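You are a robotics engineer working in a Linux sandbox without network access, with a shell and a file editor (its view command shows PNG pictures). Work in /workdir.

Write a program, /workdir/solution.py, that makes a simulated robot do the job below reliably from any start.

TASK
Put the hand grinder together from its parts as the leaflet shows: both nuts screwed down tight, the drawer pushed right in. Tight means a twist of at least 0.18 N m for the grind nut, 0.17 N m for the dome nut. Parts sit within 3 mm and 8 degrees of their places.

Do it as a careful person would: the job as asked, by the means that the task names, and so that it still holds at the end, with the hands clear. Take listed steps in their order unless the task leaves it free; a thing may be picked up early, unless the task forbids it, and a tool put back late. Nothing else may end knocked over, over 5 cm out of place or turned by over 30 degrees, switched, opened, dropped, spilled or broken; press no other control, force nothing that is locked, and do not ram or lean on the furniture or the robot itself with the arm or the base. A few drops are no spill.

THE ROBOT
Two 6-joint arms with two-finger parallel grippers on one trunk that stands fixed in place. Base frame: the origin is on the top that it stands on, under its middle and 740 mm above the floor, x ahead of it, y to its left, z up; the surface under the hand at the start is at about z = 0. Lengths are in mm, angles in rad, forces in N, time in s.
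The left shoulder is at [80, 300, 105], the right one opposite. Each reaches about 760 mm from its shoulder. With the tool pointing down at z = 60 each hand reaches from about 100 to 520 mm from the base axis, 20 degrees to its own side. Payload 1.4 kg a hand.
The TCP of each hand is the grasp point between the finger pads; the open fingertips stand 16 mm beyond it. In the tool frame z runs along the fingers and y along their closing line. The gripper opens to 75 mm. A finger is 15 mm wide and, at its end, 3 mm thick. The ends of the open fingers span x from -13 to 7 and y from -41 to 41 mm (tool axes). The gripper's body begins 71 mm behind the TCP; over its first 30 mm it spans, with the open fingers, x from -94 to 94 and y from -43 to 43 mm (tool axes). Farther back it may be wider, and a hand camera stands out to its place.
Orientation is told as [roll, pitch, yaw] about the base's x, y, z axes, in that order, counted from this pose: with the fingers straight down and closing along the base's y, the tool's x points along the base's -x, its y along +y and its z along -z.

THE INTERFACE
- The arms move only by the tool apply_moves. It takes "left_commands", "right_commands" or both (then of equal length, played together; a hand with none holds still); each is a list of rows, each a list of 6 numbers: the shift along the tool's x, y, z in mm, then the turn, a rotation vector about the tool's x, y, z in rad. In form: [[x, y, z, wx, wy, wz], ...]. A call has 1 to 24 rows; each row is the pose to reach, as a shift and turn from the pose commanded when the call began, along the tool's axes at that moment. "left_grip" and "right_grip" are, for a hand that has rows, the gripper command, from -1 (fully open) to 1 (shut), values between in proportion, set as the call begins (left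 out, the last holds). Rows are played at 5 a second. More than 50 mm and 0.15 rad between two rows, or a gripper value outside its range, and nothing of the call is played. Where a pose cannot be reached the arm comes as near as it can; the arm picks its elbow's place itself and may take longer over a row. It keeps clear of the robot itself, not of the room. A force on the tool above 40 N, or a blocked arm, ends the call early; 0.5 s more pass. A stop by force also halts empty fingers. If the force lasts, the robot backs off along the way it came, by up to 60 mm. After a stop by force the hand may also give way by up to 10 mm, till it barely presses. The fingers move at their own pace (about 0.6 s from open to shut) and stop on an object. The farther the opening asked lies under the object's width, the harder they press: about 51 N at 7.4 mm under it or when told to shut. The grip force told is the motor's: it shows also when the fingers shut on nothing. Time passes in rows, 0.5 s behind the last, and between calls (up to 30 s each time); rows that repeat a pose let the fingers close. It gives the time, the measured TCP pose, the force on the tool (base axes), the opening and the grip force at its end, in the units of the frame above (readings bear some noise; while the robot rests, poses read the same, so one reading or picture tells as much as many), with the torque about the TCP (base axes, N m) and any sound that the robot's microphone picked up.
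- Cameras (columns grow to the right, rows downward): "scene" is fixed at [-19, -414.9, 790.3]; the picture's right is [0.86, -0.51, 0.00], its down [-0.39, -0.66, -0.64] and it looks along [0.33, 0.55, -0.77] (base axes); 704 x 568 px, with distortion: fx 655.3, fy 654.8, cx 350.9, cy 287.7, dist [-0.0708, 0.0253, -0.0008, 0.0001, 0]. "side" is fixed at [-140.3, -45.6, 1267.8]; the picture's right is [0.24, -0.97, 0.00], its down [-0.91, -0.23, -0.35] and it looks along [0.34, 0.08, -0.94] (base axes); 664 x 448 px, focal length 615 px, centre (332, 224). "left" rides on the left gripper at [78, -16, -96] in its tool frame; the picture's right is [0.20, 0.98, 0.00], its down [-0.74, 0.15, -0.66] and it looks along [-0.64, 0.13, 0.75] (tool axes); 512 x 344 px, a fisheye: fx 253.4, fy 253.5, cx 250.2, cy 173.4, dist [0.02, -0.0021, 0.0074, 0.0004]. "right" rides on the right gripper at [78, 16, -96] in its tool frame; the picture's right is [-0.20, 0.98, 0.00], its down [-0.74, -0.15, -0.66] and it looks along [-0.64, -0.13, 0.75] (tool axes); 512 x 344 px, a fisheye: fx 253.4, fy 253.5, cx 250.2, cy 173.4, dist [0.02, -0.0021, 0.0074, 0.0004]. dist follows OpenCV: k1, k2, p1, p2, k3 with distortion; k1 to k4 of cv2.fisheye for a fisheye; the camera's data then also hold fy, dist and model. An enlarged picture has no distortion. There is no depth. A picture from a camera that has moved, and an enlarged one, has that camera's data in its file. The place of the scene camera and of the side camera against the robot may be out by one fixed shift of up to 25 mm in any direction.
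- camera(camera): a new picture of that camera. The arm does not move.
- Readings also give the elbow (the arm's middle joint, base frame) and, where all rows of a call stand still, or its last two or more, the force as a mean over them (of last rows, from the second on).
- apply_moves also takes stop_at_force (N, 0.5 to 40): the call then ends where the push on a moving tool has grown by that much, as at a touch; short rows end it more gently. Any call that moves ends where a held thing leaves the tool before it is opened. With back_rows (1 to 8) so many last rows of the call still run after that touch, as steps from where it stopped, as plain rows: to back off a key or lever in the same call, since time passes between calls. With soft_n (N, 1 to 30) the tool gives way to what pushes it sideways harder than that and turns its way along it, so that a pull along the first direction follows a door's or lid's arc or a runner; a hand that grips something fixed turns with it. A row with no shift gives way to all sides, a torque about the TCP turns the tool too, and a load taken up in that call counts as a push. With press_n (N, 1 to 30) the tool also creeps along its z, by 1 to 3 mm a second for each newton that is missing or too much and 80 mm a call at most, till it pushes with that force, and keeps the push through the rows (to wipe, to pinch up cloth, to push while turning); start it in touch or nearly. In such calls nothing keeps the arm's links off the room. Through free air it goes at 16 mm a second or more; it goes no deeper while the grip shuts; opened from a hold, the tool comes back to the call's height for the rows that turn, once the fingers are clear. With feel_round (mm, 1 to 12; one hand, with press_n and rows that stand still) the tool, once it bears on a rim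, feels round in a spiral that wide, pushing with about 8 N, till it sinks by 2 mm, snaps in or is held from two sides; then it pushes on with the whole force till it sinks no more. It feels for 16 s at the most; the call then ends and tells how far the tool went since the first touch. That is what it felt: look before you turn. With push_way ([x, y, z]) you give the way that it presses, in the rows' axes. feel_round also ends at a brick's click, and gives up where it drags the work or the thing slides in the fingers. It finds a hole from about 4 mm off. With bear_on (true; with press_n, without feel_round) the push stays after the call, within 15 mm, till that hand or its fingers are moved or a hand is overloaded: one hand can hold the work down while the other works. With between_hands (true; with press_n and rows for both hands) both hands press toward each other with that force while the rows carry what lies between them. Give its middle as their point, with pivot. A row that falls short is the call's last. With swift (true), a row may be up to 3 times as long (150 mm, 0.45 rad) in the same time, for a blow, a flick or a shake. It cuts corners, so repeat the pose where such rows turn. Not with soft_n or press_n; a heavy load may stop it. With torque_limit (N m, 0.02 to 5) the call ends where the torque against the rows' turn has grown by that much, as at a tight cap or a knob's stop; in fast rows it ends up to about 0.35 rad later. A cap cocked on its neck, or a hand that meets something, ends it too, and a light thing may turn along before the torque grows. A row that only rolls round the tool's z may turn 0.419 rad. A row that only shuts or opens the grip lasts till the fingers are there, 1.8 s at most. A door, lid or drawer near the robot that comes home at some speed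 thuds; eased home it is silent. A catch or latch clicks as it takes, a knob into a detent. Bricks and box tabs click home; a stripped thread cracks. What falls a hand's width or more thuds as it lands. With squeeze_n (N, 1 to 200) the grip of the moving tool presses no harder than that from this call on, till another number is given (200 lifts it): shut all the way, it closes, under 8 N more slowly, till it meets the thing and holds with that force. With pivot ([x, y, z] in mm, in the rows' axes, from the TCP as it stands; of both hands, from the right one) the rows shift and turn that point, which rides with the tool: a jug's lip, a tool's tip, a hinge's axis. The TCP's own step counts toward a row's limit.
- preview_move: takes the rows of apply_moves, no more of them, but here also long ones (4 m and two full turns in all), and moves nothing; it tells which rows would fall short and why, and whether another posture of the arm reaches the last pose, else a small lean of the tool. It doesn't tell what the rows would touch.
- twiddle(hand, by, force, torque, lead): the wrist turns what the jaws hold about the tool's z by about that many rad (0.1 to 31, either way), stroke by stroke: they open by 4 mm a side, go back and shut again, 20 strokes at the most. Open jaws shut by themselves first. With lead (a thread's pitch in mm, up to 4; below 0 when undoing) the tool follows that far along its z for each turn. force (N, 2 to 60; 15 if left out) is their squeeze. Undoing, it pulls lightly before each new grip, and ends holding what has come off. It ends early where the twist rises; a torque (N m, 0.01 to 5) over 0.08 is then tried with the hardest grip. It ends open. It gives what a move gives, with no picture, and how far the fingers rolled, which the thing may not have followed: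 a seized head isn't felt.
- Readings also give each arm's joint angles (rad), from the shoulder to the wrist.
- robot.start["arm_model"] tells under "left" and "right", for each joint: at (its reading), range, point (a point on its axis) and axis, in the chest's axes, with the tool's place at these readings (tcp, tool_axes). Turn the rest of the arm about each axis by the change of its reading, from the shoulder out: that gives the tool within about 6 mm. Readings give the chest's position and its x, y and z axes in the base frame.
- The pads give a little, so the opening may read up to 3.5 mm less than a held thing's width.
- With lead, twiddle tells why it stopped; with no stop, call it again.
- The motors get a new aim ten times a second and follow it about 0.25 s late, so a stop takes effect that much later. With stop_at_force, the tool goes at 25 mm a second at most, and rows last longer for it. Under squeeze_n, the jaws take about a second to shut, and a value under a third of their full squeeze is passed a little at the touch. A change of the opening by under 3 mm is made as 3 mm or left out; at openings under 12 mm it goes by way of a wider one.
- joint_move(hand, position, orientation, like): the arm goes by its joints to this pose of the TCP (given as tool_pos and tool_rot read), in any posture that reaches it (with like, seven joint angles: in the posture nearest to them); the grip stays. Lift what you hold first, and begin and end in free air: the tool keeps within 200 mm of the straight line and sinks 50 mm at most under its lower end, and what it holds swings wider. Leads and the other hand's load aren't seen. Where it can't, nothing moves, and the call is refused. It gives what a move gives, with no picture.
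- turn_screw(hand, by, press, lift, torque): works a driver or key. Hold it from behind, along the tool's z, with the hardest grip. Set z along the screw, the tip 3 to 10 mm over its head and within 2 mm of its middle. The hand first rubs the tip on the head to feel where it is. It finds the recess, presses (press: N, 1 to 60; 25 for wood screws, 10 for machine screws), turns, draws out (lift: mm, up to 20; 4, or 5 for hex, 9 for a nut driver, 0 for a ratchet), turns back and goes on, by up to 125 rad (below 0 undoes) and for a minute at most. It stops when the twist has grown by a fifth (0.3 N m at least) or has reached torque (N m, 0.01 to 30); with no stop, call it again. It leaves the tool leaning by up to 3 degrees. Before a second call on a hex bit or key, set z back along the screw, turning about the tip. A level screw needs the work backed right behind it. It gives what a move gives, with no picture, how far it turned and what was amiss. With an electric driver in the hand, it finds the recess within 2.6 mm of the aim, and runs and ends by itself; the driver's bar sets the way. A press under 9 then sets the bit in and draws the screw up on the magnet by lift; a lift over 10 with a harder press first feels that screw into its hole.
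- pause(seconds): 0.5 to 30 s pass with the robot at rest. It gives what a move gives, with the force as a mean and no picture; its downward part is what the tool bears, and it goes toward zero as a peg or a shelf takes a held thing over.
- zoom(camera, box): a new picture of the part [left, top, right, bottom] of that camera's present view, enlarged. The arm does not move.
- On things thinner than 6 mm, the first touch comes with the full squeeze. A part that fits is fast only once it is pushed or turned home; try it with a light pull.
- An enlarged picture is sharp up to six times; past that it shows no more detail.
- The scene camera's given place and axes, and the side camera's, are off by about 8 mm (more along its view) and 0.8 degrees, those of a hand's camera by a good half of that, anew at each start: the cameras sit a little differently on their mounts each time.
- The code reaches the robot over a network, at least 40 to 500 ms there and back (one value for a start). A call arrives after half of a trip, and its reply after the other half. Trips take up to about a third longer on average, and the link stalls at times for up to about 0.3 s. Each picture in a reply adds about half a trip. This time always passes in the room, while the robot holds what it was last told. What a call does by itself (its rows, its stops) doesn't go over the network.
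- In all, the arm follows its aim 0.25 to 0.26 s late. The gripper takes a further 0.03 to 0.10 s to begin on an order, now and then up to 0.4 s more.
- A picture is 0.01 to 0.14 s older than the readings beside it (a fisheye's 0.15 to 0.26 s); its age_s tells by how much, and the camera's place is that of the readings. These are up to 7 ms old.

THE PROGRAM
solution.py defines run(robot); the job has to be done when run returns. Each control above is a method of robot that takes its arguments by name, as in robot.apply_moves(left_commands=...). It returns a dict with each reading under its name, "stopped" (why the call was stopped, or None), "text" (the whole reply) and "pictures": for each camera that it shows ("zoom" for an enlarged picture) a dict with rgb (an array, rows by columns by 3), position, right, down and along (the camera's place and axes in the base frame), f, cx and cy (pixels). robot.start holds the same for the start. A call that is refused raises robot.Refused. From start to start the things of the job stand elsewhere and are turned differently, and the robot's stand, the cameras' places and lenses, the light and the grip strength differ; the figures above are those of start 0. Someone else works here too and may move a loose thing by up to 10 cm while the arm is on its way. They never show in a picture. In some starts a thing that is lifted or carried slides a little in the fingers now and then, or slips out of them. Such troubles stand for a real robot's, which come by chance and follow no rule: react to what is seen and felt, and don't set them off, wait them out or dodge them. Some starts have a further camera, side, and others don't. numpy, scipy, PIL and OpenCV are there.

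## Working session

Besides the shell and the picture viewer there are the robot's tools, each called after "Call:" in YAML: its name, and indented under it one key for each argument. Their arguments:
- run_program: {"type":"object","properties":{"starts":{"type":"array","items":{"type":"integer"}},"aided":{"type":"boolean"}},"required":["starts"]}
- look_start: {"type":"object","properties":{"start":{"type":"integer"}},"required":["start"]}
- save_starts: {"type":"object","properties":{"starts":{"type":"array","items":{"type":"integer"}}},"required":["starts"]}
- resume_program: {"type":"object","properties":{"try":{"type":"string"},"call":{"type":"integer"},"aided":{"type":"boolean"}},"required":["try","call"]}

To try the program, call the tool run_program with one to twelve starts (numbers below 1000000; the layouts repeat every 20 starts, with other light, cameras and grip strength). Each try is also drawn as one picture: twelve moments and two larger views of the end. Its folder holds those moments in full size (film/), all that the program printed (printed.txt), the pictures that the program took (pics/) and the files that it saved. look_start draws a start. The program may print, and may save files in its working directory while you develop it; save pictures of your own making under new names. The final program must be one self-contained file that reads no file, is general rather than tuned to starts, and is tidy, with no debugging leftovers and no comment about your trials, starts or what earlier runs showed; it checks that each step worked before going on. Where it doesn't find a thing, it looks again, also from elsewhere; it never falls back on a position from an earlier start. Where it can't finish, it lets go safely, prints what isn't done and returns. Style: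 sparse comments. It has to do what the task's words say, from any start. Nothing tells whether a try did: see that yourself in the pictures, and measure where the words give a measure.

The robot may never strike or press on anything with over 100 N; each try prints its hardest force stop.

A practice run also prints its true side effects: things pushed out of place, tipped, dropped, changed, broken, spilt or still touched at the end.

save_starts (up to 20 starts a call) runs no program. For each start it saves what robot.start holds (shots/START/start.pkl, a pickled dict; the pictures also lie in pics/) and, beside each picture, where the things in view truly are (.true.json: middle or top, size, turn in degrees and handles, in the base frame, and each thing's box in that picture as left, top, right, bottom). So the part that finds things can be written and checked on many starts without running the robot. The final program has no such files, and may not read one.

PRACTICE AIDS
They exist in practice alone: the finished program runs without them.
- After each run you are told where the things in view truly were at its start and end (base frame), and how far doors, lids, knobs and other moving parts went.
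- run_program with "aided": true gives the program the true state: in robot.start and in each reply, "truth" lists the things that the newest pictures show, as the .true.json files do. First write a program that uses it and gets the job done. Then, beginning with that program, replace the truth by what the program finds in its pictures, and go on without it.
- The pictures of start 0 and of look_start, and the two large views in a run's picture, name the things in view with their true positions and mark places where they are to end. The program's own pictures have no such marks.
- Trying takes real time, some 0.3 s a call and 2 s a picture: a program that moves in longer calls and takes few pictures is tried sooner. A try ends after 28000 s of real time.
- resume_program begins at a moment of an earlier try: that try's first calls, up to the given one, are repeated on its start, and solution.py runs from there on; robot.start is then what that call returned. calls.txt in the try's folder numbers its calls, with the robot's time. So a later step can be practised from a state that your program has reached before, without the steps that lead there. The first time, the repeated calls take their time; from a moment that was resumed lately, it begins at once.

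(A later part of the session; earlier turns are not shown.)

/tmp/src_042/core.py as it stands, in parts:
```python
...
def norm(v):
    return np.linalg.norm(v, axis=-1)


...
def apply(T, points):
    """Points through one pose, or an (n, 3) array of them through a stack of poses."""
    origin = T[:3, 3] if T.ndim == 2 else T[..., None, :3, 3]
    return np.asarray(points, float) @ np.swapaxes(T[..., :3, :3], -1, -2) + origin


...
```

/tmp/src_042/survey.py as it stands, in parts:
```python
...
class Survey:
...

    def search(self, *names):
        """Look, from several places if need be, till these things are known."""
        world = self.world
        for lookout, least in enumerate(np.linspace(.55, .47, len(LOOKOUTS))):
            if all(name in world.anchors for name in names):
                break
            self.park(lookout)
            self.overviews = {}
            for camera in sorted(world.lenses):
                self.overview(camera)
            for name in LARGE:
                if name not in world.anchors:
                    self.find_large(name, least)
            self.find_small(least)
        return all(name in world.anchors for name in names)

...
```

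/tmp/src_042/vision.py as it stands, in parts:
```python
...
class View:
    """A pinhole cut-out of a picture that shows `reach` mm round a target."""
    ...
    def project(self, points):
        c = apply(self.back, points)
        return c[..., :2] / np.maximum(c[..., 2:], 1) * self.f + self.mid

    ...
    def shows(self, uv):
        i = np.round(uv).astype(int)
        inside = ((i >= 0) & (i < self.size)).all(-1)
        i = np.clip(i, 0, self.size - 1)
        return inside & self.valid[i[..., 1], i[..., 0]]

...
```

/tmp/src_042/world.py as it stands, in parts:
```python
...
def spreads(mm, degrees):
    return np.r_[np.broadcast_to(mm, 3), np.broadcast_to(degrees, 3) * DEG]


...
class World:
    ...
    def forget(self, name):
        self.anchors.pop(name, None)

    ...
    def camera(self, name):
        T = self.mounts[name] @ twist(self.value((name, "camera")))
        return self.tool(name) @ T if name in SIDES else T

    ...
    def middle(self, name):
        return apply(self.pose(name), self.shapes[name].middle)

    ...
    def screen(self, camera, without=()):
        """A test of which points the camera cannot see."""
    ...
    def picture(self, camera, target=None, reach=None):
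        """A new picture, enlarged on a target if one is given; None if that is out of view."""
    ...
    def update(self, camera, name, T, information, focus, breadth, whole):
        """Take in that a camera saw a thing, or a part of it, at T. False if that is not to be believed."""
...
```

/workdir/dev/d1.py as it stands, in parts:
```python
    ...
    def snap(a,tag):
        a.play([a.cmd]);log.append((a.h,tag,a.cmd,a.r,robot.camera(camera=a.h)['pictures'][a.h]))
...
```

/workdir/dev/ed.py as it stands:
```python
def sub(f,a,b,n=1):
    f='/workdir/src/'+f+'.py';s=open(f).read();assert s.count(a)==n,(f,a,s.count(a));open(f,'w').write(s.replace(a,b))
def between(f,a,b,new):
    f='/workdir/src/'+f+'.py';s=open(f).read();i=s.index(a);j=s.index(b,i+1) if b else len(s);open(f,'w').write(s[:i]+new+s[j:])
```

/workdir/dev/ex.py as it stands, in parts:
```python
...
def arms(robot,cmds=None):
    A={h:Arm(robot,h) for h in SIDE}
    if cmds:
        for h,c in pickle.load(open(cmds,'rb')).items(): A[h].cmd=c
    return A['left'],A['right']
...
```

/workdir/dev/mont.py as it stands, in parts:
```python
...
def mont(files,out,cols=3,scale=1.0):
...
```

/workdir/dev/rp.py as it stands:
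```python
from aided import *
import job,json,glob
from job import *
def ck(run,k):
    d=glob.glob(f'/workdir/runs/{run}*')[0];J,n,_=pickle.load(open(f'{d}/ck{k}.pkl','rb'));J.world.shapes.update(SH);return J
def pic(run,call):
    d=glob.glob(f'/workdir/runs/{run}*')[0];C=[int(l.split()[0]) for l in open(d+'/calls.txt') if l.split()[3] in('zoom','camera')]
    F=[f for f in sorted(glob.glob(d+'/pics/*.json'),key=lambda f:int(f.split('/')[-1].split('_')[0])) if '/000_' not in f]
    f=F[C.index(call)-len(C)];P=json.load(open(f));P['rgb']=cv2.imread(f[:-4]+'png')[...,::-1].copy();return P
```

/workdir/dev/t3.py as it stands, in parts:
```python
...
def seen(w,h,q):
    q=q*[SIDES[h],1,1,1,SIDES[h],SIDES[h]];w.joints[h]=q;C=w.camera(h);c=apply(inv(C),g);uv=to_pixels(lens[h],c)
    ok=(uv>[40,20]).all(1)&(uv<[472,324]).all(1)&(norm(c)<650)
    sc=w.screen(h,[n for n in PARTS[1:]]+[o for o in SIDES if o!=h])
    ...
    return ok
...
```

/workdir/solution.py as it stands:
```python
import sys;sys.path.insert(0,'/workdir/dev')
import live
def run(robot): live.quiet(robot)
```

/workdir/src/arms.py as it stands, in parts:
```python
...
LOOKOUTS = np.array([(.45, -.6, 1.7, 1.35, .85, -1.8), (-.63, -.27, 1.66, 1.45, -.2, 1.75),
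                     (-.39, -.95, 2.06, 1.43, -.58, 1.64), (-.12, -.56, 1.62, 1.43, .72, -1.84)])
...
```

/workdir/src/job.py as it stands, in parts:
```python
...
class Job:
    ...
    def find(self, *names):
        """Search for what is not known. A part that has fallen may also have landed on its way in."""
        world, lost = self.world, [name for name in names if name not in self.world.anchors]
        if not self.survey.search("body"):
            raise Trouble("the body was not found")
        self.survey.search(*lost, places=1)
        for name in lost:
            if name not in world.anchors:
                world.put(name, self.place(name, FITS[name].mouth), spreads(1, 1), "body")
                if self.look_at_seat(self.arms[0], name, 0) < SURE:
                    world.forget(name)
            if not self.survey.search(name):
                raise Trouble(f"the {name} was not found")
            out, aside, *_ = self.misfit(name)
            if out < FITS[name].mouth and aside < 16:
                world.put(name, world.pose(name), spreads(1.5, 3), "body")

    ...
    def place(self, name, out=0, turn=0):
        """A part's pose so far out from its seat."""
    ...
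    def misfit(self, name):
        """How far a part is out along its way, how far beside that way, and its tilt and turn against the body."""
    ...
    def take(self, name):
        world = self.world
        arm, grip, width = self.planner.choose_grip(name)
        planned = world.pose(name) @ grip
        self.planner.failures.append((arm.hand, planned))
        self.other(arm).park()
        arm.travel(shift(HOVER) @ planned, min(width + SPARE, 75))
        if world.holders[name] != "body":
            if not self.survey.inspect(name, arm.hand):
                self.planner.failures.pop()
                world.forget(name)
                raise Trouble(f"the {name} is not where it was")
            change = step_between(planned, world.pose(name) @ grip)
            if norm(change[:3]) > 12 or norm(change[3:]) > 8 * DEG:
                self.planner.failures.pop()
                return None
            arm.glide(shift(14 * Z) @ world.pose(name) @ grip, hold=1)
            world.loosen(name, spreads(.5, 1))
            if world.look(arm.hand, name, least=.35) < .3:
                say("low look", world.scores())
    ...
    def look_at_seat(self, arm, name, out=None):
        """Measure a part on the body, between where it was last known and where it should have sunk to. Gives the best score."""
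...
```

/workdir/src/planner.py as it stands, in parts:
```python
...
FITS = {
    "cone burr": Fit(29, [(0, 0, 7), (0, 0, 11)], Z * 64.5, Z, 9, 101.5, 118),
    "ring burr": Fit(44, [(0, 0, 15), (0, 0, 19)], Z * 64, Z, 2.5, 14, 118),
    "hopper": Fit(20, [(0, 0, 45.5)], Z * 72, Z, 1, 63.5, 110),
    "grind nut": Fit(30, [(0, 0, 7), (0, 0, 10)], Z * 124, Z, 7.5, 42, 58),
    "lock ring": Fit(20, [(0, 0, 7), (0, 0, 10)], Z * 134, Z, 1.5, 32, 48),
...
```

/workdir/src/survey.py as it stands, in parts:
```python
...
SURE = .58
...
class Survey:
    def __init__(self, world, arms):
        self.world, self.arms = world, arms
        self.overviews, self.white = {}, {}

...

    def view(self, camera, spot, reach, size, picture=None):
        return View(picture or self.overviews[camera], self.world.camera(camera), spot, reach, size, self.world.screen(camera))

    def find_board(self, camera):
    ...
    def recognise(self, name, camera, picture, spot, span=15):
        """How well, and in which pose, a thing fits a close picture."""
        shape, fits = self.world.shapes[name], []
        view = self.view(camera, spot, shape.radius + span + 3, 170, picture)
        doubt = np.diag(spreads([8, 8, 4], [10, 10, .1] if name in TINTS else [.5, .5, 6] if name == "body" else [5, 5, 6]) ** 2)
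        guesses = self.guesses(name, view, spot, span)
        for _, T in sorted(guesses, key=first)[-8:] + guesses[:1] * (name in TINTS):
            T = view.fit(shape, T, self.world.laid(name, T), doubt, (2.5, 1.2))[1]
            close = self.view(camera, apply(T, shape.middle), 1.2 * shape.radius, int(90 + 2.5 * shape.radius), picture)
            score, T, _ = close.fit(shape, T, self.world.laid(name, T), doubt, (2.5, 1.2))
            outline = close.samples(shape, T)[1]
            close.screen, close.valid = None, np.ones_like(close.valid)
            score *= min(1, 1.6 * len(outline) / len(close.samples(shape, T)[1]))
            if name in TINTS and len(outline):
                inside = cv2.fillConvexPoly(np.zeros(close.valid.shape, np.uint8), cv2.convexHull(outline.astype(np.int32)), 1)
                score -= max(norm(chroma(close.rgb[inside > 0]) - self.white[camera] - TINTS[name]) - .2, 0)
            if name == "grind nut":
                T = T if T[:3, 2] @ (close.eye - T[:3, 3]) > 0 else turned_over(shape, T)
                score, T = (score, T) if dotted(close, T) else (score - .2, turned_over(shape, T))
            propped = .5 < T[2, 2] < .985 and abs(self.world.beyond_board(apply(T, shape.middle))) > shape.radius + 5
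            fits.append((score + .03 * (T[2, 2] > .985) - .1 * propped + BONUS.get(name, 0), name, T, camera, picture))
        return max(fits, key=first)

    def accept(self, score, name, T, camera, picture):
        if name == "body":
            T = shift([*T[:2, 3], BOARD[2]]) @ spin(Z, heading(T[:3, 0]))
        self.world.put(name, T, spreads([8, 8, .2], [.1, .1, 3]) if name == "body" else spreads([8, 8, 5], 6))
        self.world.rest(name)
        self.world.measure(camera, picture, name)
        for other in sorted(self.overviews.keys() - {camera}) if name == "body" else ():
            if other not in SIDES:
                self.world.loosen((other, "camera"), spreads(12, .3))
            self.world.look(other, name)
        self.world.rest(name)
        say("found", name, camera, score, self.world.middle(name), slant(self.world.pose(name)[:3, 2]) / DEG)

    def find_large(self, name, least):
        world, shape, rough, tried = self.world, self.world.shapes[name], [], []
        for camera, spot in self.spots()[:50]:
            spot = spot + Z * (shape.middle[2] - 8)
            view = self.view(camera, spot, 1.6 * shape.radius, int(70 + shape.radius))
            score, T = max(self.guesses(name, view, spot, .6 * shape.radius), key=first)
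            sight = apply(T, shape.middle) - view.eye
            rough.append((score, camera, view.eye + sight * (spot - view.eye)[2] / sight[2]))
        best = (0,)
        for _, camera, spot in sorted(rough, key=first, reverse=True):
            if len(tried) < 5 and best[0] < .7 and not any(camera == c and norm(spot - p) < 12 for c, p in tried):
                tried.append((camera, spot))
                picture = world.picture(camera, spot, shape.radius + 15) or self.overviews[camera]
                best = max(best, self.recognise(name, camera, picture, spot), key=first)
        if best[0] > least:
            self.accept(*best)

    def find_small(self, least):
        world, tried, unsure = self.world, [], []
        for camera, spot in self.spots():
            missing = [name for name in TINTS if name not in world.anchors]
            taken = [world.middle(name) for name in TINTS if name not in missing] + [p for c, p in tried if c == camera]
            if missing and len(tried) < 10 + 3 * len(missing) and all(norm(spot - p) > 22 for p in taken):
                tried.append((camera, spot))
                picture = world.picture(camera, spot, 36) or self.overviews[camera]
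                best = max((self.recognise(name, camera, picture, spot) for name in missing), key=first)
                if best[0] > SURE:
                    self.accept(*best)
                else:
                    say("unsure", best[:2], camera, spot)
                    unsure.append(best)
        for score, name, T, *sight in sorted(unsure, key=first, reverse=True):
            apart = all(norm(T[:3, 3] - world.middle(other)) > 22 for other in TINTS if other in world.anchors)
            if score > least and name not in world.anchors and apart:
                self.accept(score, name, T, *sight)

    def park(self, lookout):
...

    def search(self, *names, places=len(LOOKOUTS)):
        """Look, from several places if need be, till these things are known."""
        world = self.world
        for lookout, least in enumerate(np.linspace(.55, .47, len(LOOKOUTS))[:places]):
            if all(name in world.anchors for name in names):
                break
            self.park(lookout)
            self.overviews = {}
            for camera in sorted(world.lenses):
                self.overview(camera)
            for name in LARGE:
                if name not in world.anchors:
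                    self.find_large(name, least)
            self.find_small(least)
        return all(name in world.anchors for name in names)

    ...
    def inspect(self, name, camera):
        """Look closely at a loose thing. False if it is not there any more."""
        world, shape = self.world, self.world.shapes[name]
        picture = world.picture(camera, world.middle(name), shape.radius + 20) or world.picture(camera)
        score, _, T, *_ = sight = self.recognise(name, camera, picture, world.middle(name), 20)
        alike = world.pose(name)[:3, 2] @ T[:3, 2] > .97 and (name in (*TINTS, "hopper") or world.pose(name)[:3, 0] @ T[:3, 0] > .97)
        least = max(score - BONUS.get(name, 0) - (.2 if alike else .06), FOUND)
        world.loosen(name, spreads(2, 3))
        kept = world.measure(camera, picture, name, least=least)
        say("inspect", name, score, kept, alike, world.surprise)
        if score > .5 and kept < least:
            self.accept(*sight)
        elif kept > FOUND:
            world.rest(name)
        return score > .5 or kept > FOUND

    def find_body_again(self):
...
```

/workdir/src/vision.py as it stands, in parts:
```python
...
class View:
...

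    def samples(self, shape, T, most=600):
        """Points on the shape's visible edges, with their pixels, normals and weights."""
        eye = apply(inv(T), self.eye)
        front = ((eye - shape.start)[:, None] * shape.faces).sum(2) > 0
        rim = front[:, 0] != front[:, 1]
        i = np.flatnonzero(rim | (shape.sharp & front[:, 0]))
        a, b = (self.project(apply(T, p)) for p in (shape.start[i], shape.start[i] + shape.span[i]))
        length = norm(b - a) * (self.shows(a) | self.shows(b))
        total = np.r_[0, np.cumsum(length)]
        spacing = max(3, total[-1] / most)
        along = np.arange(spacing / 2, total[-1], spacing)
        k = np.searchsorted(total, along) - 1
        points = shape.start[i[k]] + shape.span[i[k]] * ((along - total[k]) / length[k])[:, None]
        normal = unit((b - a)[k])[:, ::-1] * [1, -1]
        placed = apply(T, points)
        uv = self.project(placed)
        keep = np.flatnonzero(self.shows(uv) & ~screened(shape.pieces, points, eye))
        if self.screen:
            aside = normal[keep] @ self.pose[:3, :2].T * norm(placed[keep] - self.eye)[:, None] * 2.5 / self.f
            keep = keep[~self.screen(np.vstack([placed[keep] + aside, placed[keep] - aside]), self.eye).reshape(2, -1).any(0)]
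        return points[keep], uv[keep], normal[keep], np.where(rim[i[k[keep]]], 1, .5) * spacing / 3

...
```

```bash
cd /workdir/dev && cat > /tmp/e4.py <<'E'
from ed import *
sub('job','''            if name not in world.anchors:
                world.put(name, self.place(name, FITS[name].mouth)''','''            if name not in world.anchors and world.holders.get(name):
                world.put(name, self.place(name, FITS[name].mouth)''')
sub('job','''            out, aside, *_ = self.misfit(name)
            if out < FITS[name].mouth and aside < 16:''','''            out, aside, _, turn = self.misfit(name)
            if 0 < out < FITS[name].mouth and aside < 16 and abs(turn) < .3:''')
E
PYTHONPATH=. python3 /tmp/e4.py; cat > hack1.py <<'E'
import live,job,copy
from job import *
fit0=Job.fit;seen=set();done=set()
def fit(self,name):
    w=self.world
    if name not in seen:
        seen.add(name);self.survey.park(0);keep={k:copy.deepcopy(getattr(w,k)) for k in('state','doubt','slots','anchors','holders')}
        w.put(name,self.place(name,FITS[name].mouth),spreads(1,1),'body');print('NEG',name,round(self.look_at_seat(self.arms[0],name,0),2));w.__dict__.update(keep)
    r=fit0(self,name)
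    if r and name not in done:
        done.add(name);print('BEFORE',np.round(self.misfit(name),2));w.forget(name);self.find(name);print('POS',name,w.holders[name],np.round(self.misfit(name),2));return False
    return r
Job.fit=fit
E
printf "import sys;sys.path.insert(0,'/workdir/dev')\nimport live,hack1\ndef run(robot): live.quiet(robot)\n" > /workdir/solution.py
```

```text
(no output)
```

Call:
run_program:
  starts: [89,84,80,101]

```text
start 89: the program ran to its end; ended at 483 s after 192 calls; force stops 0; side effects: none; picture: runs/043_start89/film.png
truly, at the start (base frame, mm): hand grinder body middle [344.0, 45.0, 93.0], turned -38.0 degrees; cone burr middle [467.0, 332.0, 16.0], turned -66.0 degrees; ring burr middle [368.0, 223.0, 20.0], turned -107.0 degrees; copper hopper middle [530.0, 175.0, 36.0], turned -65.0 degrees; lock ring middle [77.0, 54.0, 10.0], turned -94.0 degrees; hand grinder crank middle [265.0, 175.0, 28.0], turned 22.0 degrees; hand grinder drawer middle [254.0, -74.0, 31.0], turned -53.0 degrees; grind nut middle [199.0, 109.0, 15.0], turned -123.0 degrees; dome nut middle [115.0, -38.0, 20.0], turned -160.0 degrees; grinder leaflet middle [506.0, -98.0, 133.0], turned -135.0 degrees; grinder parts board middle [333.0, 93.0, 5.0], turned -136.0 degrees; green staff t-shirt middle [700.0, 367.0, 40.0], its own corners (two of the hem, then the upper outer ends) [[667.0, 245.0, 2.0], [627.0, 463.0, 2.0], [619.0, 447.0, 19.0], [738.0, 330.0, 1.0]], the middle of its top edge [688.0, 457.0, 11.0], 14% lying open; coffee filter bag middle [726.0, -195.0, 168.0], turned 56.0 degrees
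truly, at the end (base frame, mm): hand grinder body middle [344.0, 45.0, 93.0], turned -38.0 degrees; cone burr middle [342.0, 42.0, 85.0], turned -151.0 degrees; ring burr middle [368.0, 223.0, 20.0], turned -107.0 degrees; copper hopper middle [530.0, 175.0, 36.0], turned -65.0 degrees; lock ring middle [78.0, 54.0, 10.0], turned -94.0 degrees; hand grinder crank middle [265.0, 175.0, 28.0], turned 22.0 degrees; hand grinder drawer middle [254.0, -74.0, 31.0], turned -53.0 degrees; grind nut middle [199.0, 109.0, 15.0], turned -123.0 degrees; dome nut middle [115.0, -38.0, 20.0], turned -160.0 degrees; grinder leaflet middle [506.0, -98.0, 133.0], turned -135.0 degrees; grinder parts board middle [333.0, 93.0, 5.0], turned -136.0 degrees; coffee dripper middle [711.0, -355.0, 356.0], turned 44.0 degrees
Trying again: the cone burr is not where it was
Stopped, as it did not work in several tries. Not done: the cone burr

start 84: the program ran to its end; ended at 414 s after 263 calls; force stops 0; side effects: none; picture: runs/043_start84/film.png
truly, at the start (base frame, mm): hand grinder body middle [338.0, 36.0, 93.0], turned -97.0 degrees; cone burr middle [303.0, 251.0, 21.0], turned -53.0 degrees; ring burr middle [218.0, 180.0, 20.0], turned -91.0 degrees; copper hopper middle [433.0, 230.0, 36.0], turned 170.0 degrees; lock ring middle [235.0, 71.0, 15.0], turned -174.0 degrees; hand grinder crank middle [125.0, 16.0, 13.0], turned 86.0 degrees; hand grinder drawer middle [351.0, -132.0, 31.0], turned -97.0 degrees; grind nut middle [234.0, -38.0, 15.0], turned 154.0 degrees; dome nut middle [234.0, -194.0, 20.0], turned 43.0 degrees; green staff t-shirt middle [408.0, 474.0, 40.0], its own corners (two of the hem, then the upper outer ends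) [[461.0, 360.0, 2.0], [291.0, 502.0, 2.0], [295.0, 485.0, 19.0], [461.0, 471.0, 1.0]], the middle of its top edge [342.0, 537.0, 11.0], 14% lying open; grinder parts board middle [300.0, 40.0, 5.0], turned -97.0 degrees; grinder leaflet middle [570.0, 0.0, 133.0], turned -96.0 degrees; label roll middle [812.0, 291.0, 189.0], turned 84.0 degrees
truly, at the end (base frame, mm): hand grinder body middle [338.0, 36.0, 93.0], turned -97.0 degrees; cone burr middle [335.0, 36.0, 85.0], turned -71.0 degrees; ring burr middle [218.0, 180.0, 20.0], turned -91.0 degrees; copper hopper middle [433.0, 230.0, 36.0], turned 170.0 degrees; lock ring middle [235.0, 71.0, 15.0], turned -174.0 degrees; hand grinder crank middle [125.0, 16.0, 13.0], turned 86.0 degrees; hand grinder drawer middle [351.0, -132.0, 31.0], turned -97.0 degrees; grind nut middle [234.0, -38.0, 15.0], turned 154.0 degrees; dome nut middle [234.0, -194.0, 20.0], turned 43.0 degrees; grinder parts board middle [300.0, 40.0, 5.0], turned -97.0 degrees; green staff t-shirt middle [406.0, 482.0, 35.0], its own corners (two of the hem, then the upper outer ends) [[461.0, 360.0, 2.0], [290.0, 502.0, 2.0], [291.0, 490.0, 14.0], [461.0, 470.0, 1.0]], the middle of its top edge [344.0, 561.0, 8.0], 15% lying open
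truly, parts that move: label printer cover turns from 0 (shut) to 100 (open) degrees: -0 at the start, -0 to -0 on the way, -0 at the end; print key of the label printer slides from 0 (shut) to 3 (open) mm: -0 at the start, -0 to -0 on the way, -0 at the end
Trying again: the cone burr is not where it was
Trying again: the cone burr cannot be gripped
Stopped, as it did not work in several tries. Not done: the cone burr

start 80: the program ran to its end; ended at 366 s after 136 calls; force stops 0; side effects: none; picture: runs/043_start80/film.png
truly, at the start (base frame, mm): hand grinder body middle [395.0, 14.0, 93.0], turned 139.0 degrees; cone burr middle [224.0, 151.0, 21.0], turned 167.0 degrees; ring burr middle [305.0, 310.0, 17.0], turned 61.0 degrees; copper hopper middle [458.0, 165.0, 36.0], turned 120.0 degrees; lock ring middle [220.0, -65.0, 15.0], turned -154.0 degrees; hand grinder crank middle [228.0, 59.0, 28.0], turned 90.0 degrees; hand grinder drawer middle [371.0, -134.0, 31.0], turned -101.0 degrees; grind nut middle [191.0, -27.0, 15.0], turned 0.0 degrees; dome nut middle [198.0, -176.0, 20.0], turned 154.0 degrees; green staff t-shirt middle [462.0, 492.0, 40.0], its own corners (two of the hem, then the upper outer ends) [[515.0, 377.0, 2.0], [345.0, 520.0, 2.0], [349.0, 502.0, 19.0], [515.0, 488.0, 1.0]], the middle of its top edge [395.0, 555.0, 11.0], 14% lying open; grinder parts board middle [333.0, 42.0, 5.0], turned -101.0 degrees; grinder leaflet middle [629.0, 44.0, 133.0], turned -95.0 degrees
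truly, at the end (base frame, mm): hand grinder body middle [387.0, 19.0, 93.0], turned -133.0 degrees; cone burr middle [385.0, 22.0, 85.0], turned -164.0 degrees; ring burr middle [306.0, 310.0, 17.0], turned 61.0 degrees; copper hopper middle [458.0, 165.0, 36.0], turned 120.0 degrees; lock ring middle [220.0, -65.0, 15.0], turned -154.0 degrees; hand grinder crank middle [228.0, 59.0, 28.0], turned 90.0 degrees; hand grinder drawer middle [371.0, -134.0, 31.0], turned -101.0 degrees; grind nut middle [191.0, -27.0, 15.0], turned 0.0 degrees; dome nut middle [198.0, -176.0, 20.0], turned 154.0 degrees; grinder parts board middle [333.0, 42.0, 5.0], turned -101.0 degrees
Trying again: no clear way for the left arm
Trying again: the cone burr is not where it was
Trying again: the cone burr cannot be gripped
Stopped, as it did not work in several tries. Not done: the cone burr

start 101: the program ran to its end; ended at 540 s after 284 calls; force stops 0; side effects: none; picture: runs/043_start101/film.png
truly, at the start (base frame, mm): hand grinder body middle [390.0, 163.0, 93.0], turned 24.0 degrees; cone burr middle [464.0, 359.0, 14.0], turned -92.0 degrees; ring burr middle [226.0, 167.0, 20.0], turned -160.0 degrees; copper hopper middle [259.0, 383.0, 36.0], turned -59.0 degrees; lock ring middle [279.0, 62.0, 15.0], turned -94.0 degrees; hand grinder crank middle [182.0, 39.0, 18.0], turned -80.0 degrees; hand grinder drawer middle [383.0, -21.0, 31.0], turned 126.0 degrees; grind nut middle [246.0, 103.0, 15.0], turned 22.0 degrees; dome nut middle [280.0, -81.0, 20.0], turned 62.0 degrees; grinder parts board middle [320.0, 169.0, 5.0], turned -85.0 degrees; grinder leaflet middle [588.0, 194.0, 133.0], turned -85.0 degrees; green staff t-shirt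 middle [335.0, 626.0, 40.0], its own corners (two of the hem, then the upper outer ends) [[410.0, 525.0, 2.0], [214.0, 629.0, 2.0], [222.0, 613.0, 19.0], [387.0, 633.0, 1.0]], the middle of its top edge [257.0, 674.0, 11.0], 14% lying open; coffee filter bag middle [790.0, 296.0, 168.0], turned 107.0 degrees; label roll middle [768.0, 528.0, 189.0], turned 95.0 degrees
truly, at the end (base frame, mm): hand grinder body middle [390.0, 163.0, 93.0], turned 24.0 degrees; cone burr middle [391.0, 159.0, 85.0], turned 7.0 degrees; ring burr middle [226.0, 167.0, 20.0], turned -160.0 degrees; copper hopper middle [259.0, 383.0, 36.0], turned -59.0 degrees; lock ring middle [279.0, 62.0, 15.0], turned -94.0 degrees; hand grinder crank middle [182.0, 39.0, 18.0], turned -80.0 degrees; hand grinder drawer middle [383.0, -21.0, 31.0], turned 126.0 degrees; grind nut middle [246.0, 103.0, 15.0], turned 22.0 degrees; dome nut middle [280.0, -81.0, 20.0], turned 62.0 degrees; grinder parts board middle [320.0, 169.0, 5.0], turned -85.0 degrees; green staff t-shirt middle [335.0, 626.0, 40.0], its own corners (two of the hem, then the upper outer ends) [[410.0, 525.0, 2.0], [214.0, 629.0, 2.0], [222.0, 613.0, 19.0], [387.0, 633.0, 1.0]], the middle of its top edge [257.0, 674.0, 11.0], 14% lying open; grinder leaflet middle [588.0, 194.0, 133.0], turned -85.0 degrees; siphon parts board middle [74.0, 426.0, -306.0], turned -85.0 degrees
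Trying again: the cone burr is not where it was
Stopped, as it did not work in several tries. Not done: the cone burr
```

```bash
cd /workdir && for s in 89 84 80 101; do echo == $s; dev/lg 043_start$s 1 | grep -v "^sight\|^body\|^at grip\|^width\|^low\|^in hand\|^peck" | head -22 | cut -c1-150; done
```

```text
== 89
#### step 1 fit ('cone burr',) call 28 cpu 57
seat cone burr ['ri', 'le', 'sc', 'si'] <c11 c22 c19 c23 c12 c23 c19 c23 c11 c24 c17 c25 c25 c19 c26 c25> [29.85 0. 0. 0.] 3.5
NEG cone burr 0.27
grip cone burr left 1.14 0.44 1.14 phi 40.0 tilt 12.93 29.0
inspect cone burr 0.47 0.76 True 0.82
seat cone burr ['ri', 'le', 'sc'] <c78 c79 c81 c78 c79 c81 c77 c79 c81 c78 c78 c81> [0.1 0.29 1.67 0.] 0.51
BEFORE [0.1 0.29 0.03 0.]
unsure (np.float64(-0.005340717133485273), 'cone burr') left [640.93 260.14 18.]
found cone burr right 0.79 [227.87 -323.23 14.15] 98.01
POS cone burr None [-59.51 388.03 1.71 0.]
grip cone burr right 5.17 0.59 inf phi 90.0 tilt 11.59 29.0
inspect cone burr 0.04 0.15 False 0.0
Trying again: the cone burr is not where it was
unsure (np.float64(0.07162381787534644), 'cone burr') left [642.49 258.68 18.]
found cone burr right 0.63 [227.16 -319.31 14.15] 97.68
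grip cone burr right 5.18 0.6 inf phi 90.0 tilt 12.82 29.0
inspect cone burr 0.04 0.14 False 0.0
Trying again: the cone burr is not where it was
found cone burr right 0.79 [227.21 -322.41 14.13] 97.76
grip cone burr right 5.18 0.6 inf phi 90.0 tilt 13.47 29.0
inspect cone burr 0.04 0.1 False 0.0
Trying again: the cone burr is not where it was
== 84
#### step 1 fit ('cone burr',) call 30 cpu 61
seat cone burr ['ri', 'le', 'sc', 'si'] <c12 c14 c17 c21 c12 c15 c08 c25 c20 c15 c11 c16 c29 c23 c29 c26> [23.88 0. 0. 0.] 3.5
NEG cone burr 0.29
grip cone burr left 1.74 0.78 1.74 phi 40.0 tilt 40.01 29.0
inspect cone burr 0.77 0.7 True 3.62
seat cone burr ['ri', 'le', 'sc', 'si'] <c77 c79 c78 c00 c76 c80 c78 c00 c77 c80 c78 c00 c76 c80 c79 c00> [-0.28 0.23 1.26 0.] 0.5
BEFORE [-0.28 0.23 0.02 0.]
unsure (np.float64(0.018608392188161793), 'cone burr') left [430.38 356. 18.01]
unsure (np.float64(0.3797847929611404), 'cone burr') left [351.51 129.17 18.]
unsure (np.float64(0.40462683061926236), 'cone burr') right [205.03 -406.17 17.99]
unsure (np.float64(0.5512261622967759), 'cone burr') right [190.31 -356.3 17.99]
unsure (np.float64(0.3322460761252414), 'cone burr') left [180.24 163.81 18.01]
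unsure (np.float64(0.3361091822993724), 'cone burr') right [289.33 483.93 18.01]
found cone burr left 0.67 [534.06 451.18 17.96] 52.32
POS cone burr None [-62.41 451.18 0.91 0.]
grip cone burr left 1.23 0.32 1.23 phi 70.0 tilt 22.93 29.0
inspect cone burr 0.31 0.11 False 0.0
Trying again: the cone burr is not where it was
unsure (np.float64(0.4814082370589763), 'cone burr') left [519.08 455.27 18.01]
unsure (np.float64(0.10421428840639752), 'cone burr') left [430.06 356.16 18.01]
unsure (np.float64(0.341061091602599), 'cone burr') right [205.86 -406.35 17.99]
unsure (np.float64(0.42394026545327623), 'cone burr') left [142.22 -41.54 18.]
== 80
#### step 1 fit ('cone burr',) call 55 cpu 75
rejected left body [11.08 3.37 -5.6 -0.02 0.04 -0.] 143.31
seat cone burr ['ri', 'sc', 'si'] <c19 c28 c19 c20 c29 c22 c20 c30 c18 c17 c35 c36 c18 c35 c36 c18> [101.5 0. 0. 0.] 3.5
NEG cone burr 0.37
grip cone burr left 1.84 0.89 1.84 phi 40.0 tilt 40.06 29.0
inspect cone burr 0.73 0.77 True 12.17
seat cone burr ['ri', 'le', 'sc', 'si'] <c76 c78 c72 c72 c76 c78 c74 c72 c77 c75 c73 c72 c76 c77 c71 c72> [-0.17 0.57 1.4 0.] 0.51
BEFORE [-0.17 0.57 0.02 0.]
unsure (np.float64(0.1824604357588061), 'cone burr') left [486.75 367.09 18.04]
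unsure (np.float64(0.17229425853830835), 'cone burr') left [225.45 173.06 18.03]
unsure (np.float64(0.2887045412395112), 'cone burr') right [489.25 358.5 18.04]
unsure (np.float64(0.452361659098837), 'cone burr') right [288.21 -393.57 18.]
found cone burr right 0.8 [244.74 -315.27 14.16] 97.87
POS cone burr None [-59.21 367.53 1.71 0.]
grip cone burr left 4.16 1.96 4.16 phi 50.0 tilt 49.85 29.0
Trying again: no clear way for the left arm
grip cone burr right 4.7 2.51 4.7 phi 50.0 tilt 49.82 29.0
inspect cone burr 0.25 0.05 False 0.0
Trying again: the cone burr is not where it was
unsure (np.float64(0.4829449332474325), 'cone burr') left [589.92 461.94 18.05]
unsure (np.float64(0.20502097160926558), 'cone burr') left [487.41 368.95 18.04]
unsure (np.float64(0.19205261104209867), 'cone burr') left [220.1 176.14 18.03]
== 101
#### step 1 fit ('cone burr',) call 27 cpu 59
seat cone burr ['ri', 'le', 'si'] <c12 c22 c18 c19 c19 c17 c19 c20 c17 c12 c19 c20 c13 c26 c26 c25> [11.94 0. 0. 0.] 3.5
NEG cone burr 0.27
grip cone burr left 5.39 0.94 inf phi 120.0 tilt 31.96 29.0
inspect cone burr 0.41 0.54 True 6.84
grip cone burr left 5.47 1.02 inf phi 120.0 tilt 33.31 29.0
inspect cone burr 0.58 0.54 False 1.41
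inspect cone burr 0.69 0.66 True 0.78
grip cone burr right 1.37 0.73 1.37 phi 60.0 tilt 28.32 29.0
inspect cone burr 0.66 0.65 True 18.97
grip cone burr right 1.22 0.58 1.22 phi 60.0 tilt 23.87 29.0
inspect cone burr 0.72 0.73 True 4.98
seat cone burr ['le', 'si'] <c72 c00 c72 c00 c69 c00 c72 c00> [1.74 0.77 1.17 0.] 2.41
BEFORE [1.74 0.77 0.02 0.]
unsure (np.float64(0.28394723357966317), 'cone burr') right [218.74 562.41 18.01]
unsure (np.float64(-0.08081607684931813), 'cone burr') left [386.36 515.06 18.01]
unsure (np.float64(0.3954193417557564), 'cone burr') right [220.39 -88.74 18.]
unsure (np.float64(0.28276802199012674), 'cone burr') left [325.31 482.75 18.01]
unsure (np.float64(0.26079293065987114), 'cone burr') left [189.74 213.71 18.]
found cone burr right 0.59 [384. -136.81 13.43] 107.86
POS cone burr None [-57.83 301.9 1.88 0.]
grip cone burr right 5.16 0.59 inf phi 100.0 tilt 8.52 29.0
```

```bash
cd /workdir && cat dev/sh.py; cat dev/mont.py; ls runs/043_start89*/tr runs/043_start84*/tr runs/043_start101*/tr; grep -h "^found cone" runs/043*/log.txt | cut -c1-80 | awk '{printf "%s %s %s %s %s | ", $4,$5,$6,$7,$8}'
```

```text
from rp import *
run=sys.argv[1];mont([pic(run,int(c))['rgb'] for c in sys.argv[4:]],'/workdir/pics/m.png',int(sys.argv[2]),float(sys.argv[3]))
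import sys
from PIL import Image, ImageDraw
def mont(files,out,cols=3,scale=1.0):
    ims=[Image.open(f).convert('RGB') if isinstance(f,str) else Image.fromarray(f) for f in files]
    ims=[i.resize((int(i.width*scale),int(i.height*scale)),Image.LANCZOS) for i in ims]
    w=max(i.width for i in ims);h=max(i.height for i in ims)
    W=Image.new('RGB',(w*min(cols,len(ims)),h*((len(ims)+cols-1)//cols)))
    for j,(im,f) in enumerate(zip(ims,files)):
        ImageDraw.Draw(im).text((3,3),f.split('/')[-1][:-4] if isinstance(f,str) else str(j),fill=(0,255,0))
        W.paste(im,((j%cols)*w,(j//cols)*h))
    W.save(out)
if __name__=='__main__':
    mont(sys.argv[3:],'/workdir/pics/m.png',int(sys.argv[1]),float(sys.argv[2]))
runs/043_start101/tr:
00.jpg
01.jpg
02.jpg
03.jpg
04.jpg
05.jpg
06.jpg

runs/043_start84/tr:
00.jpg
01.jpg
02.jpg
03.jpg
04.jpg
05.jpg
06.jpg

runs/043_start89/tr:
00.jpg
01.jpg
02.jpg
03.jpg
04.jpg
05.jpg
06.jpg
left 0.69 [470.99 362.8 14.4 | right 0.59 [ 384. -136.81 | right 0.66 [ 381.01 -134.38 | right 0.66 [ 380.25 -134.4 | right 0.7 [227.18 329.64 27.77] | right 0.65 [ 377.14 -136.33 | right 0.64 [225.79 346.39 23.57] | left 0.68 [240.64 150.31 20.97] | right 0.8 [ 244.74 -315.27 | left 0.68 [262.09 329.66 13.89] | left 0.53 [298.4 308.59 19.68] | left 0.72 [305.22 250.06 20.99] | left 0.67 [534.06 451.18 17.96] | left 0.63 [341.59 140.78 24.17] | left 0.63 [342.12 140.47 24.19] | left 0.55 [145.38 -28.32 14.15] | left 0.56 [145.5 -27.95 13.72] | side 0.59 [385.37 501.97 14.89] | left 0.61 [219.92 319.9 14.15] | left 0.56 [147.69 -9.06 14.42] | left 0.8 [473.67 333.04 13.76] | right 0.79 [ 227.87 -323.23 | right 0.63 [ 227.16 -319.31 | right 0.79 [ 227.21 -322.41 | left 0.57 [232.8 422.84 13.98] | right 0.81 [ 226.51 -323.18 | right 0.79 [ 227.65 -322.1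 | right 0.77 [ 226.46 -323.94 | right 0.61 [ 228. -324.24 | right 0.79 [ 225.95 -322.87 | 
```

View /workdir/runs/043_start89/tr/05.jpg

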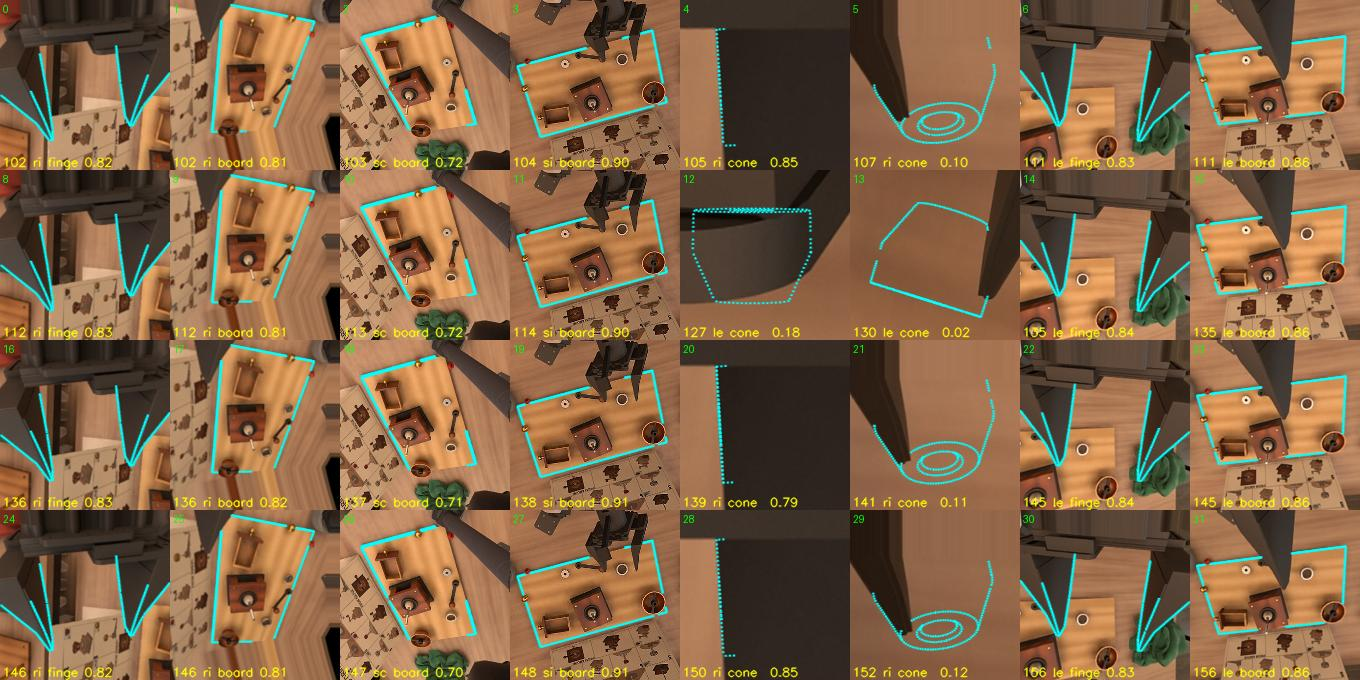

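```bash
cd /workdir && cat > dev/t15.py <<'E'
from rp import *
# phantoms: tiles labelled cone after a board tile
import re
T=[]
for s in(84,80,101):
  d=glob.glob(f'/workdir/runs/043_start{s}*')[0];tiles=[]
  for f in sorted(glob.glob(d+'/tr/*.jpg')):
    im=cv2.imread(f)[...,::-1];tiles+=[im[y:y+170,x:x+170] for y in range(0,im.shape[0],170) for x in range(0,im.shape[1],170)]
  tiles=[t for t in tiles if t.mean()>3];print(len(tiles))
  if s!=80: T+=tiles[-72:]
  # keep those whose label is not board/fingers: crude test on the outline's colour share
K=[]
for t in T:
  g=cv2.Canny(cv2.cvtColor(t[:150].copy(),cv2.COLOR_RGB2GRAY),60,140).mean()
  if g<30: K.append(t.copy())
mont(K[:48],'/workdir/pics/m.png',8)
E
cd dev; python3 t15.py
```

```text
216
151
197
```

View /workdir/pics/m.png

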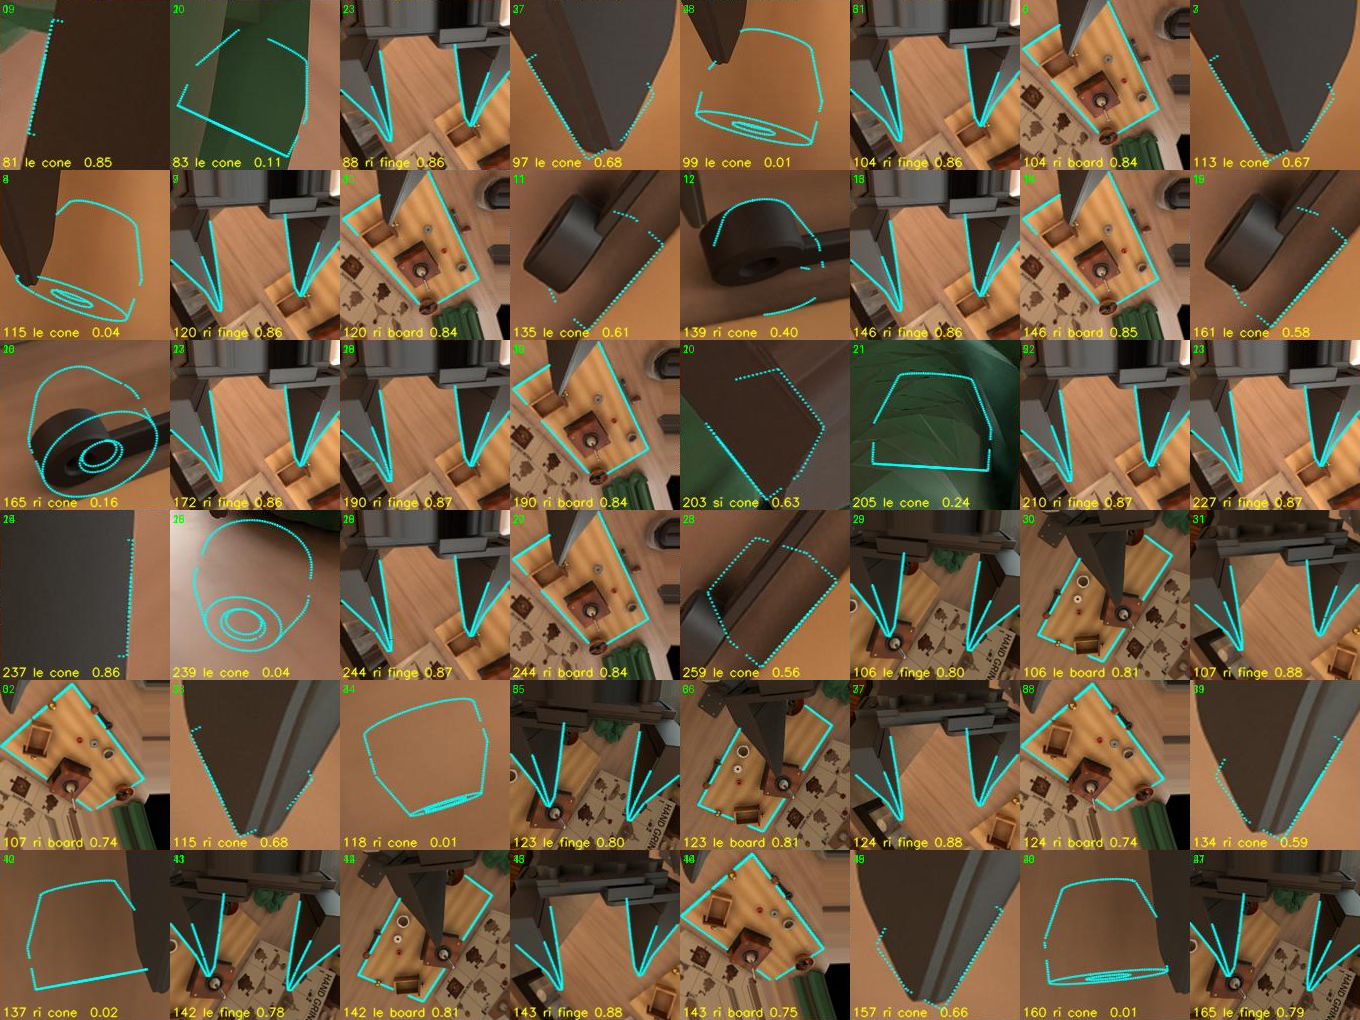

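```bash
cd /workdir/dev && cat > /tmp/e5.py <<'E'
from ed import *
sub('survey','self.overviews, self.white = {}, {}','self.overviews, self.white, self.misses = {}, {}, []')
sub('survey','''    def view(self, camera, spot, reach, size, picture=None):
        return View(picture or self.overviews[camera], self.world.camera(camera), spot, reach, size, self.world.screen(camera))
''','''    def view(self, camera, spot, reach, size, picture=None, name=None):
        return View(picture or self.overviews[camera], self.world.camera(camera), spot, reach, size, self.world.screen(camera, [name]))
''')
sub('survey','170, picture)','170, picture, name)')
sub('survey','int(90 + 2.5 * shape.radius), picture)','int(90 + 2.5 * shape.radius), picture, name)')
sub('survey','''            outline = close.samples(shape, T)[1]
            close.screen, close.valid = None, np.ones_like(close.valid)
            score *= min(1, 1.6 * len(outline) / len(close.samples(shape, T)[1]))
''','''            score, outline = score * min(1, 1.6 * close.exposure(shape, T)), close.samples(shape, T)[1]
''')
sub('vision','''    def samples(self, shape, T, most=600):''','''    def exposure(self, shape, T):
        """The share of a shape's bulk that is in plain view."""
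        points = apply(T, np.random.default_rng(0).choice(shape.start, (2, 150)).mean(0))
        return np.mean(self.shows(self.project(points)) & ~self.screen(points, self.eye))

    def samples(self, shape, T, most=600):''')
sub('survey','''    def accept(self, score''','''    def weigh(self, score, name, T, camera, picture):
        """Mark a find down if other cameras don't bear it out, or if that place has proved empty before."""
        world, shape, others = self.world, self.world.shapes[name], []
        spot = apply(T, shape.middle)
        score -= .12 * sum(norm(spot - place) < 25 for place in self.misses)
        for other in sorted(self.overviews.keys() - {camera}):
            if score > FOUND and max(others, default=0) < SURE and self.view(other, spot, 80, 20).exposure(shape, T) > .8:
                others.append(self.recognise(name, other, world.picture(other, spot, shape.radius + 15), spot)[0] + .12)
        say("weigh", name, camera, score, np.array(others), spot)
        return min(score, max(others, default=score)), name, T, camera, picture

    def accept(self, score''')
sub('survey','best = max(best, self.recognise(name, camera, picture, spot), key=first)','best = max(best, self.weigh(*self.recognise(name, camera, picture, spot)), key=first)')
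sub('survey','best = max((self.recognise(name, camera, picture, spot) for name in missing), key=first)','best = self.weigh(*max((self.recognise(name, camera, picture, spot) for name in missing), key=first))')
sub('survey','''                    say("unsure", best[:2], camera, spot)
''','')
sub('survey','''        """Look closely at a loose thing. False if it is not there any more."""''','''        """Look closely at a loose thing. If it is not there, it is forgotten."""''')
sub('survey','''        return score > .5 or kept > FOUND
''','''        else:
            self.misses.append(world.middle(name))
            world.forget(name)
        return name in world.anchors
''')
sub('job','''                self.planner.failures.pop()
                world.forget(name)
''','''                self.planner.failures.pop()
''')
sub('job','''        if not self.survey.inspect(name, arm.hand):
            world.forget(name)
''','''        self.survey.inspect(name, arm.hand)
''')
sub('job','''        self.survey.search(*lost, places=1)
        for name in lost:
            if name not in world.anchors and world.holders.get(name):
''','''        for name in lost:
            if name not in world.anchors and world.holders.get(name):
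                self.survey.park(0)
''')
sub('survey','def search(self, *names, places=len(LOOKOUTS)):','def search(self, *names):')
sub('survey','enumerate(np.linspace(.55, .47, len(LOOKOUTS))[:places]):','enumerate(np.linspace(.55, .47, len(LOOKOUTS))):')
E
PYTHONPATH=. python3 /tmp/e5.py; grep -n "def inspect" -A20 ../src/survey.py
```

```text
250:    def inspect(self, name, camera):
251-        """Look closely at a loose thing. If it is not there, it is forgotten."""
252-        world, shape = self.world, self.world.shapes[name]
253-        picture = world.picture(camera, world.middle(name), shape.radius + 20) or world.picture(camera)
254-        score, _, T, *_ = sight = self.recognise(name, camera, picture, world.middle(name), 20)
255-        alike = world.pose(name)[:3, 2] @ T[:3, 2] > .97 and (name in (*TINTS, "hopper") or world.pose(name)[:3, 0] @ T[:3, 0] > .97)
256-        least = max(score - BONUS.get(name, 0) - (.2 if alike else .06), FOUND)
257-        world.loosen(name, spreads(2, 3))
258-        kept = world.measure(camera, picture, name, least=least)
259-        say("inspect", name, score, kept, alike, world.surprise)
260-        if score > .5 and kept < least:
261-            self.accept(*sight)
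262-        elif kept > FOUND:
263-            world.rest(name)
264-        else:
265-            self.misses.append(world.middle(name))
266-            world.forget(name)
267-        return name in world.anchors
268-
269-    def find_body_again(self):
270-        """Search for the body, with all that is on it."""
```

```bash
cd /workdir/dev && cat > hack1.py <<'E'
import live,job,copy
from job import *
fit0=Job.fit;seen=set();done=set()
def fit(self,name):
    w=self.world;snap=lambda:{k:copy.deepcopy(getattr(w,k)) for k in('state','doubt','slots','anchors','holders')}
    if name not in seen:
        seen.add(name);self.survey.park(0);keep=snap()
        w.put(name,self.place(name,FITS[name].mouth),spreads(1,1),'body');print('NEG',name,round(self.look_at_seat(self.arms[0],name,0),2));w.__dict__.update(keep)
    r=fit0(self,name)
    if r and name not in done:
        done.add(name);print('BEFORE',name,np.round(self.misfit(name),2));self.survey.park(0);keep=snap();w.forget(name)
        if self.survey.search(name): print('PHANTOM',name)
        self.survey.park(0);w.__dict__.update(copy.deepcopy(keep))
        w.put(name,self.place(name,FITS[name].mouth),spreads(1,1),'body');print('POS',name,round(self.look_at_seat(self.arms[0],name,0),2),np.round(self.misfit(name),2));w.__dict__.update(keep)
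    return r
Job.fit=fit
E
```

```text
(no output)
```

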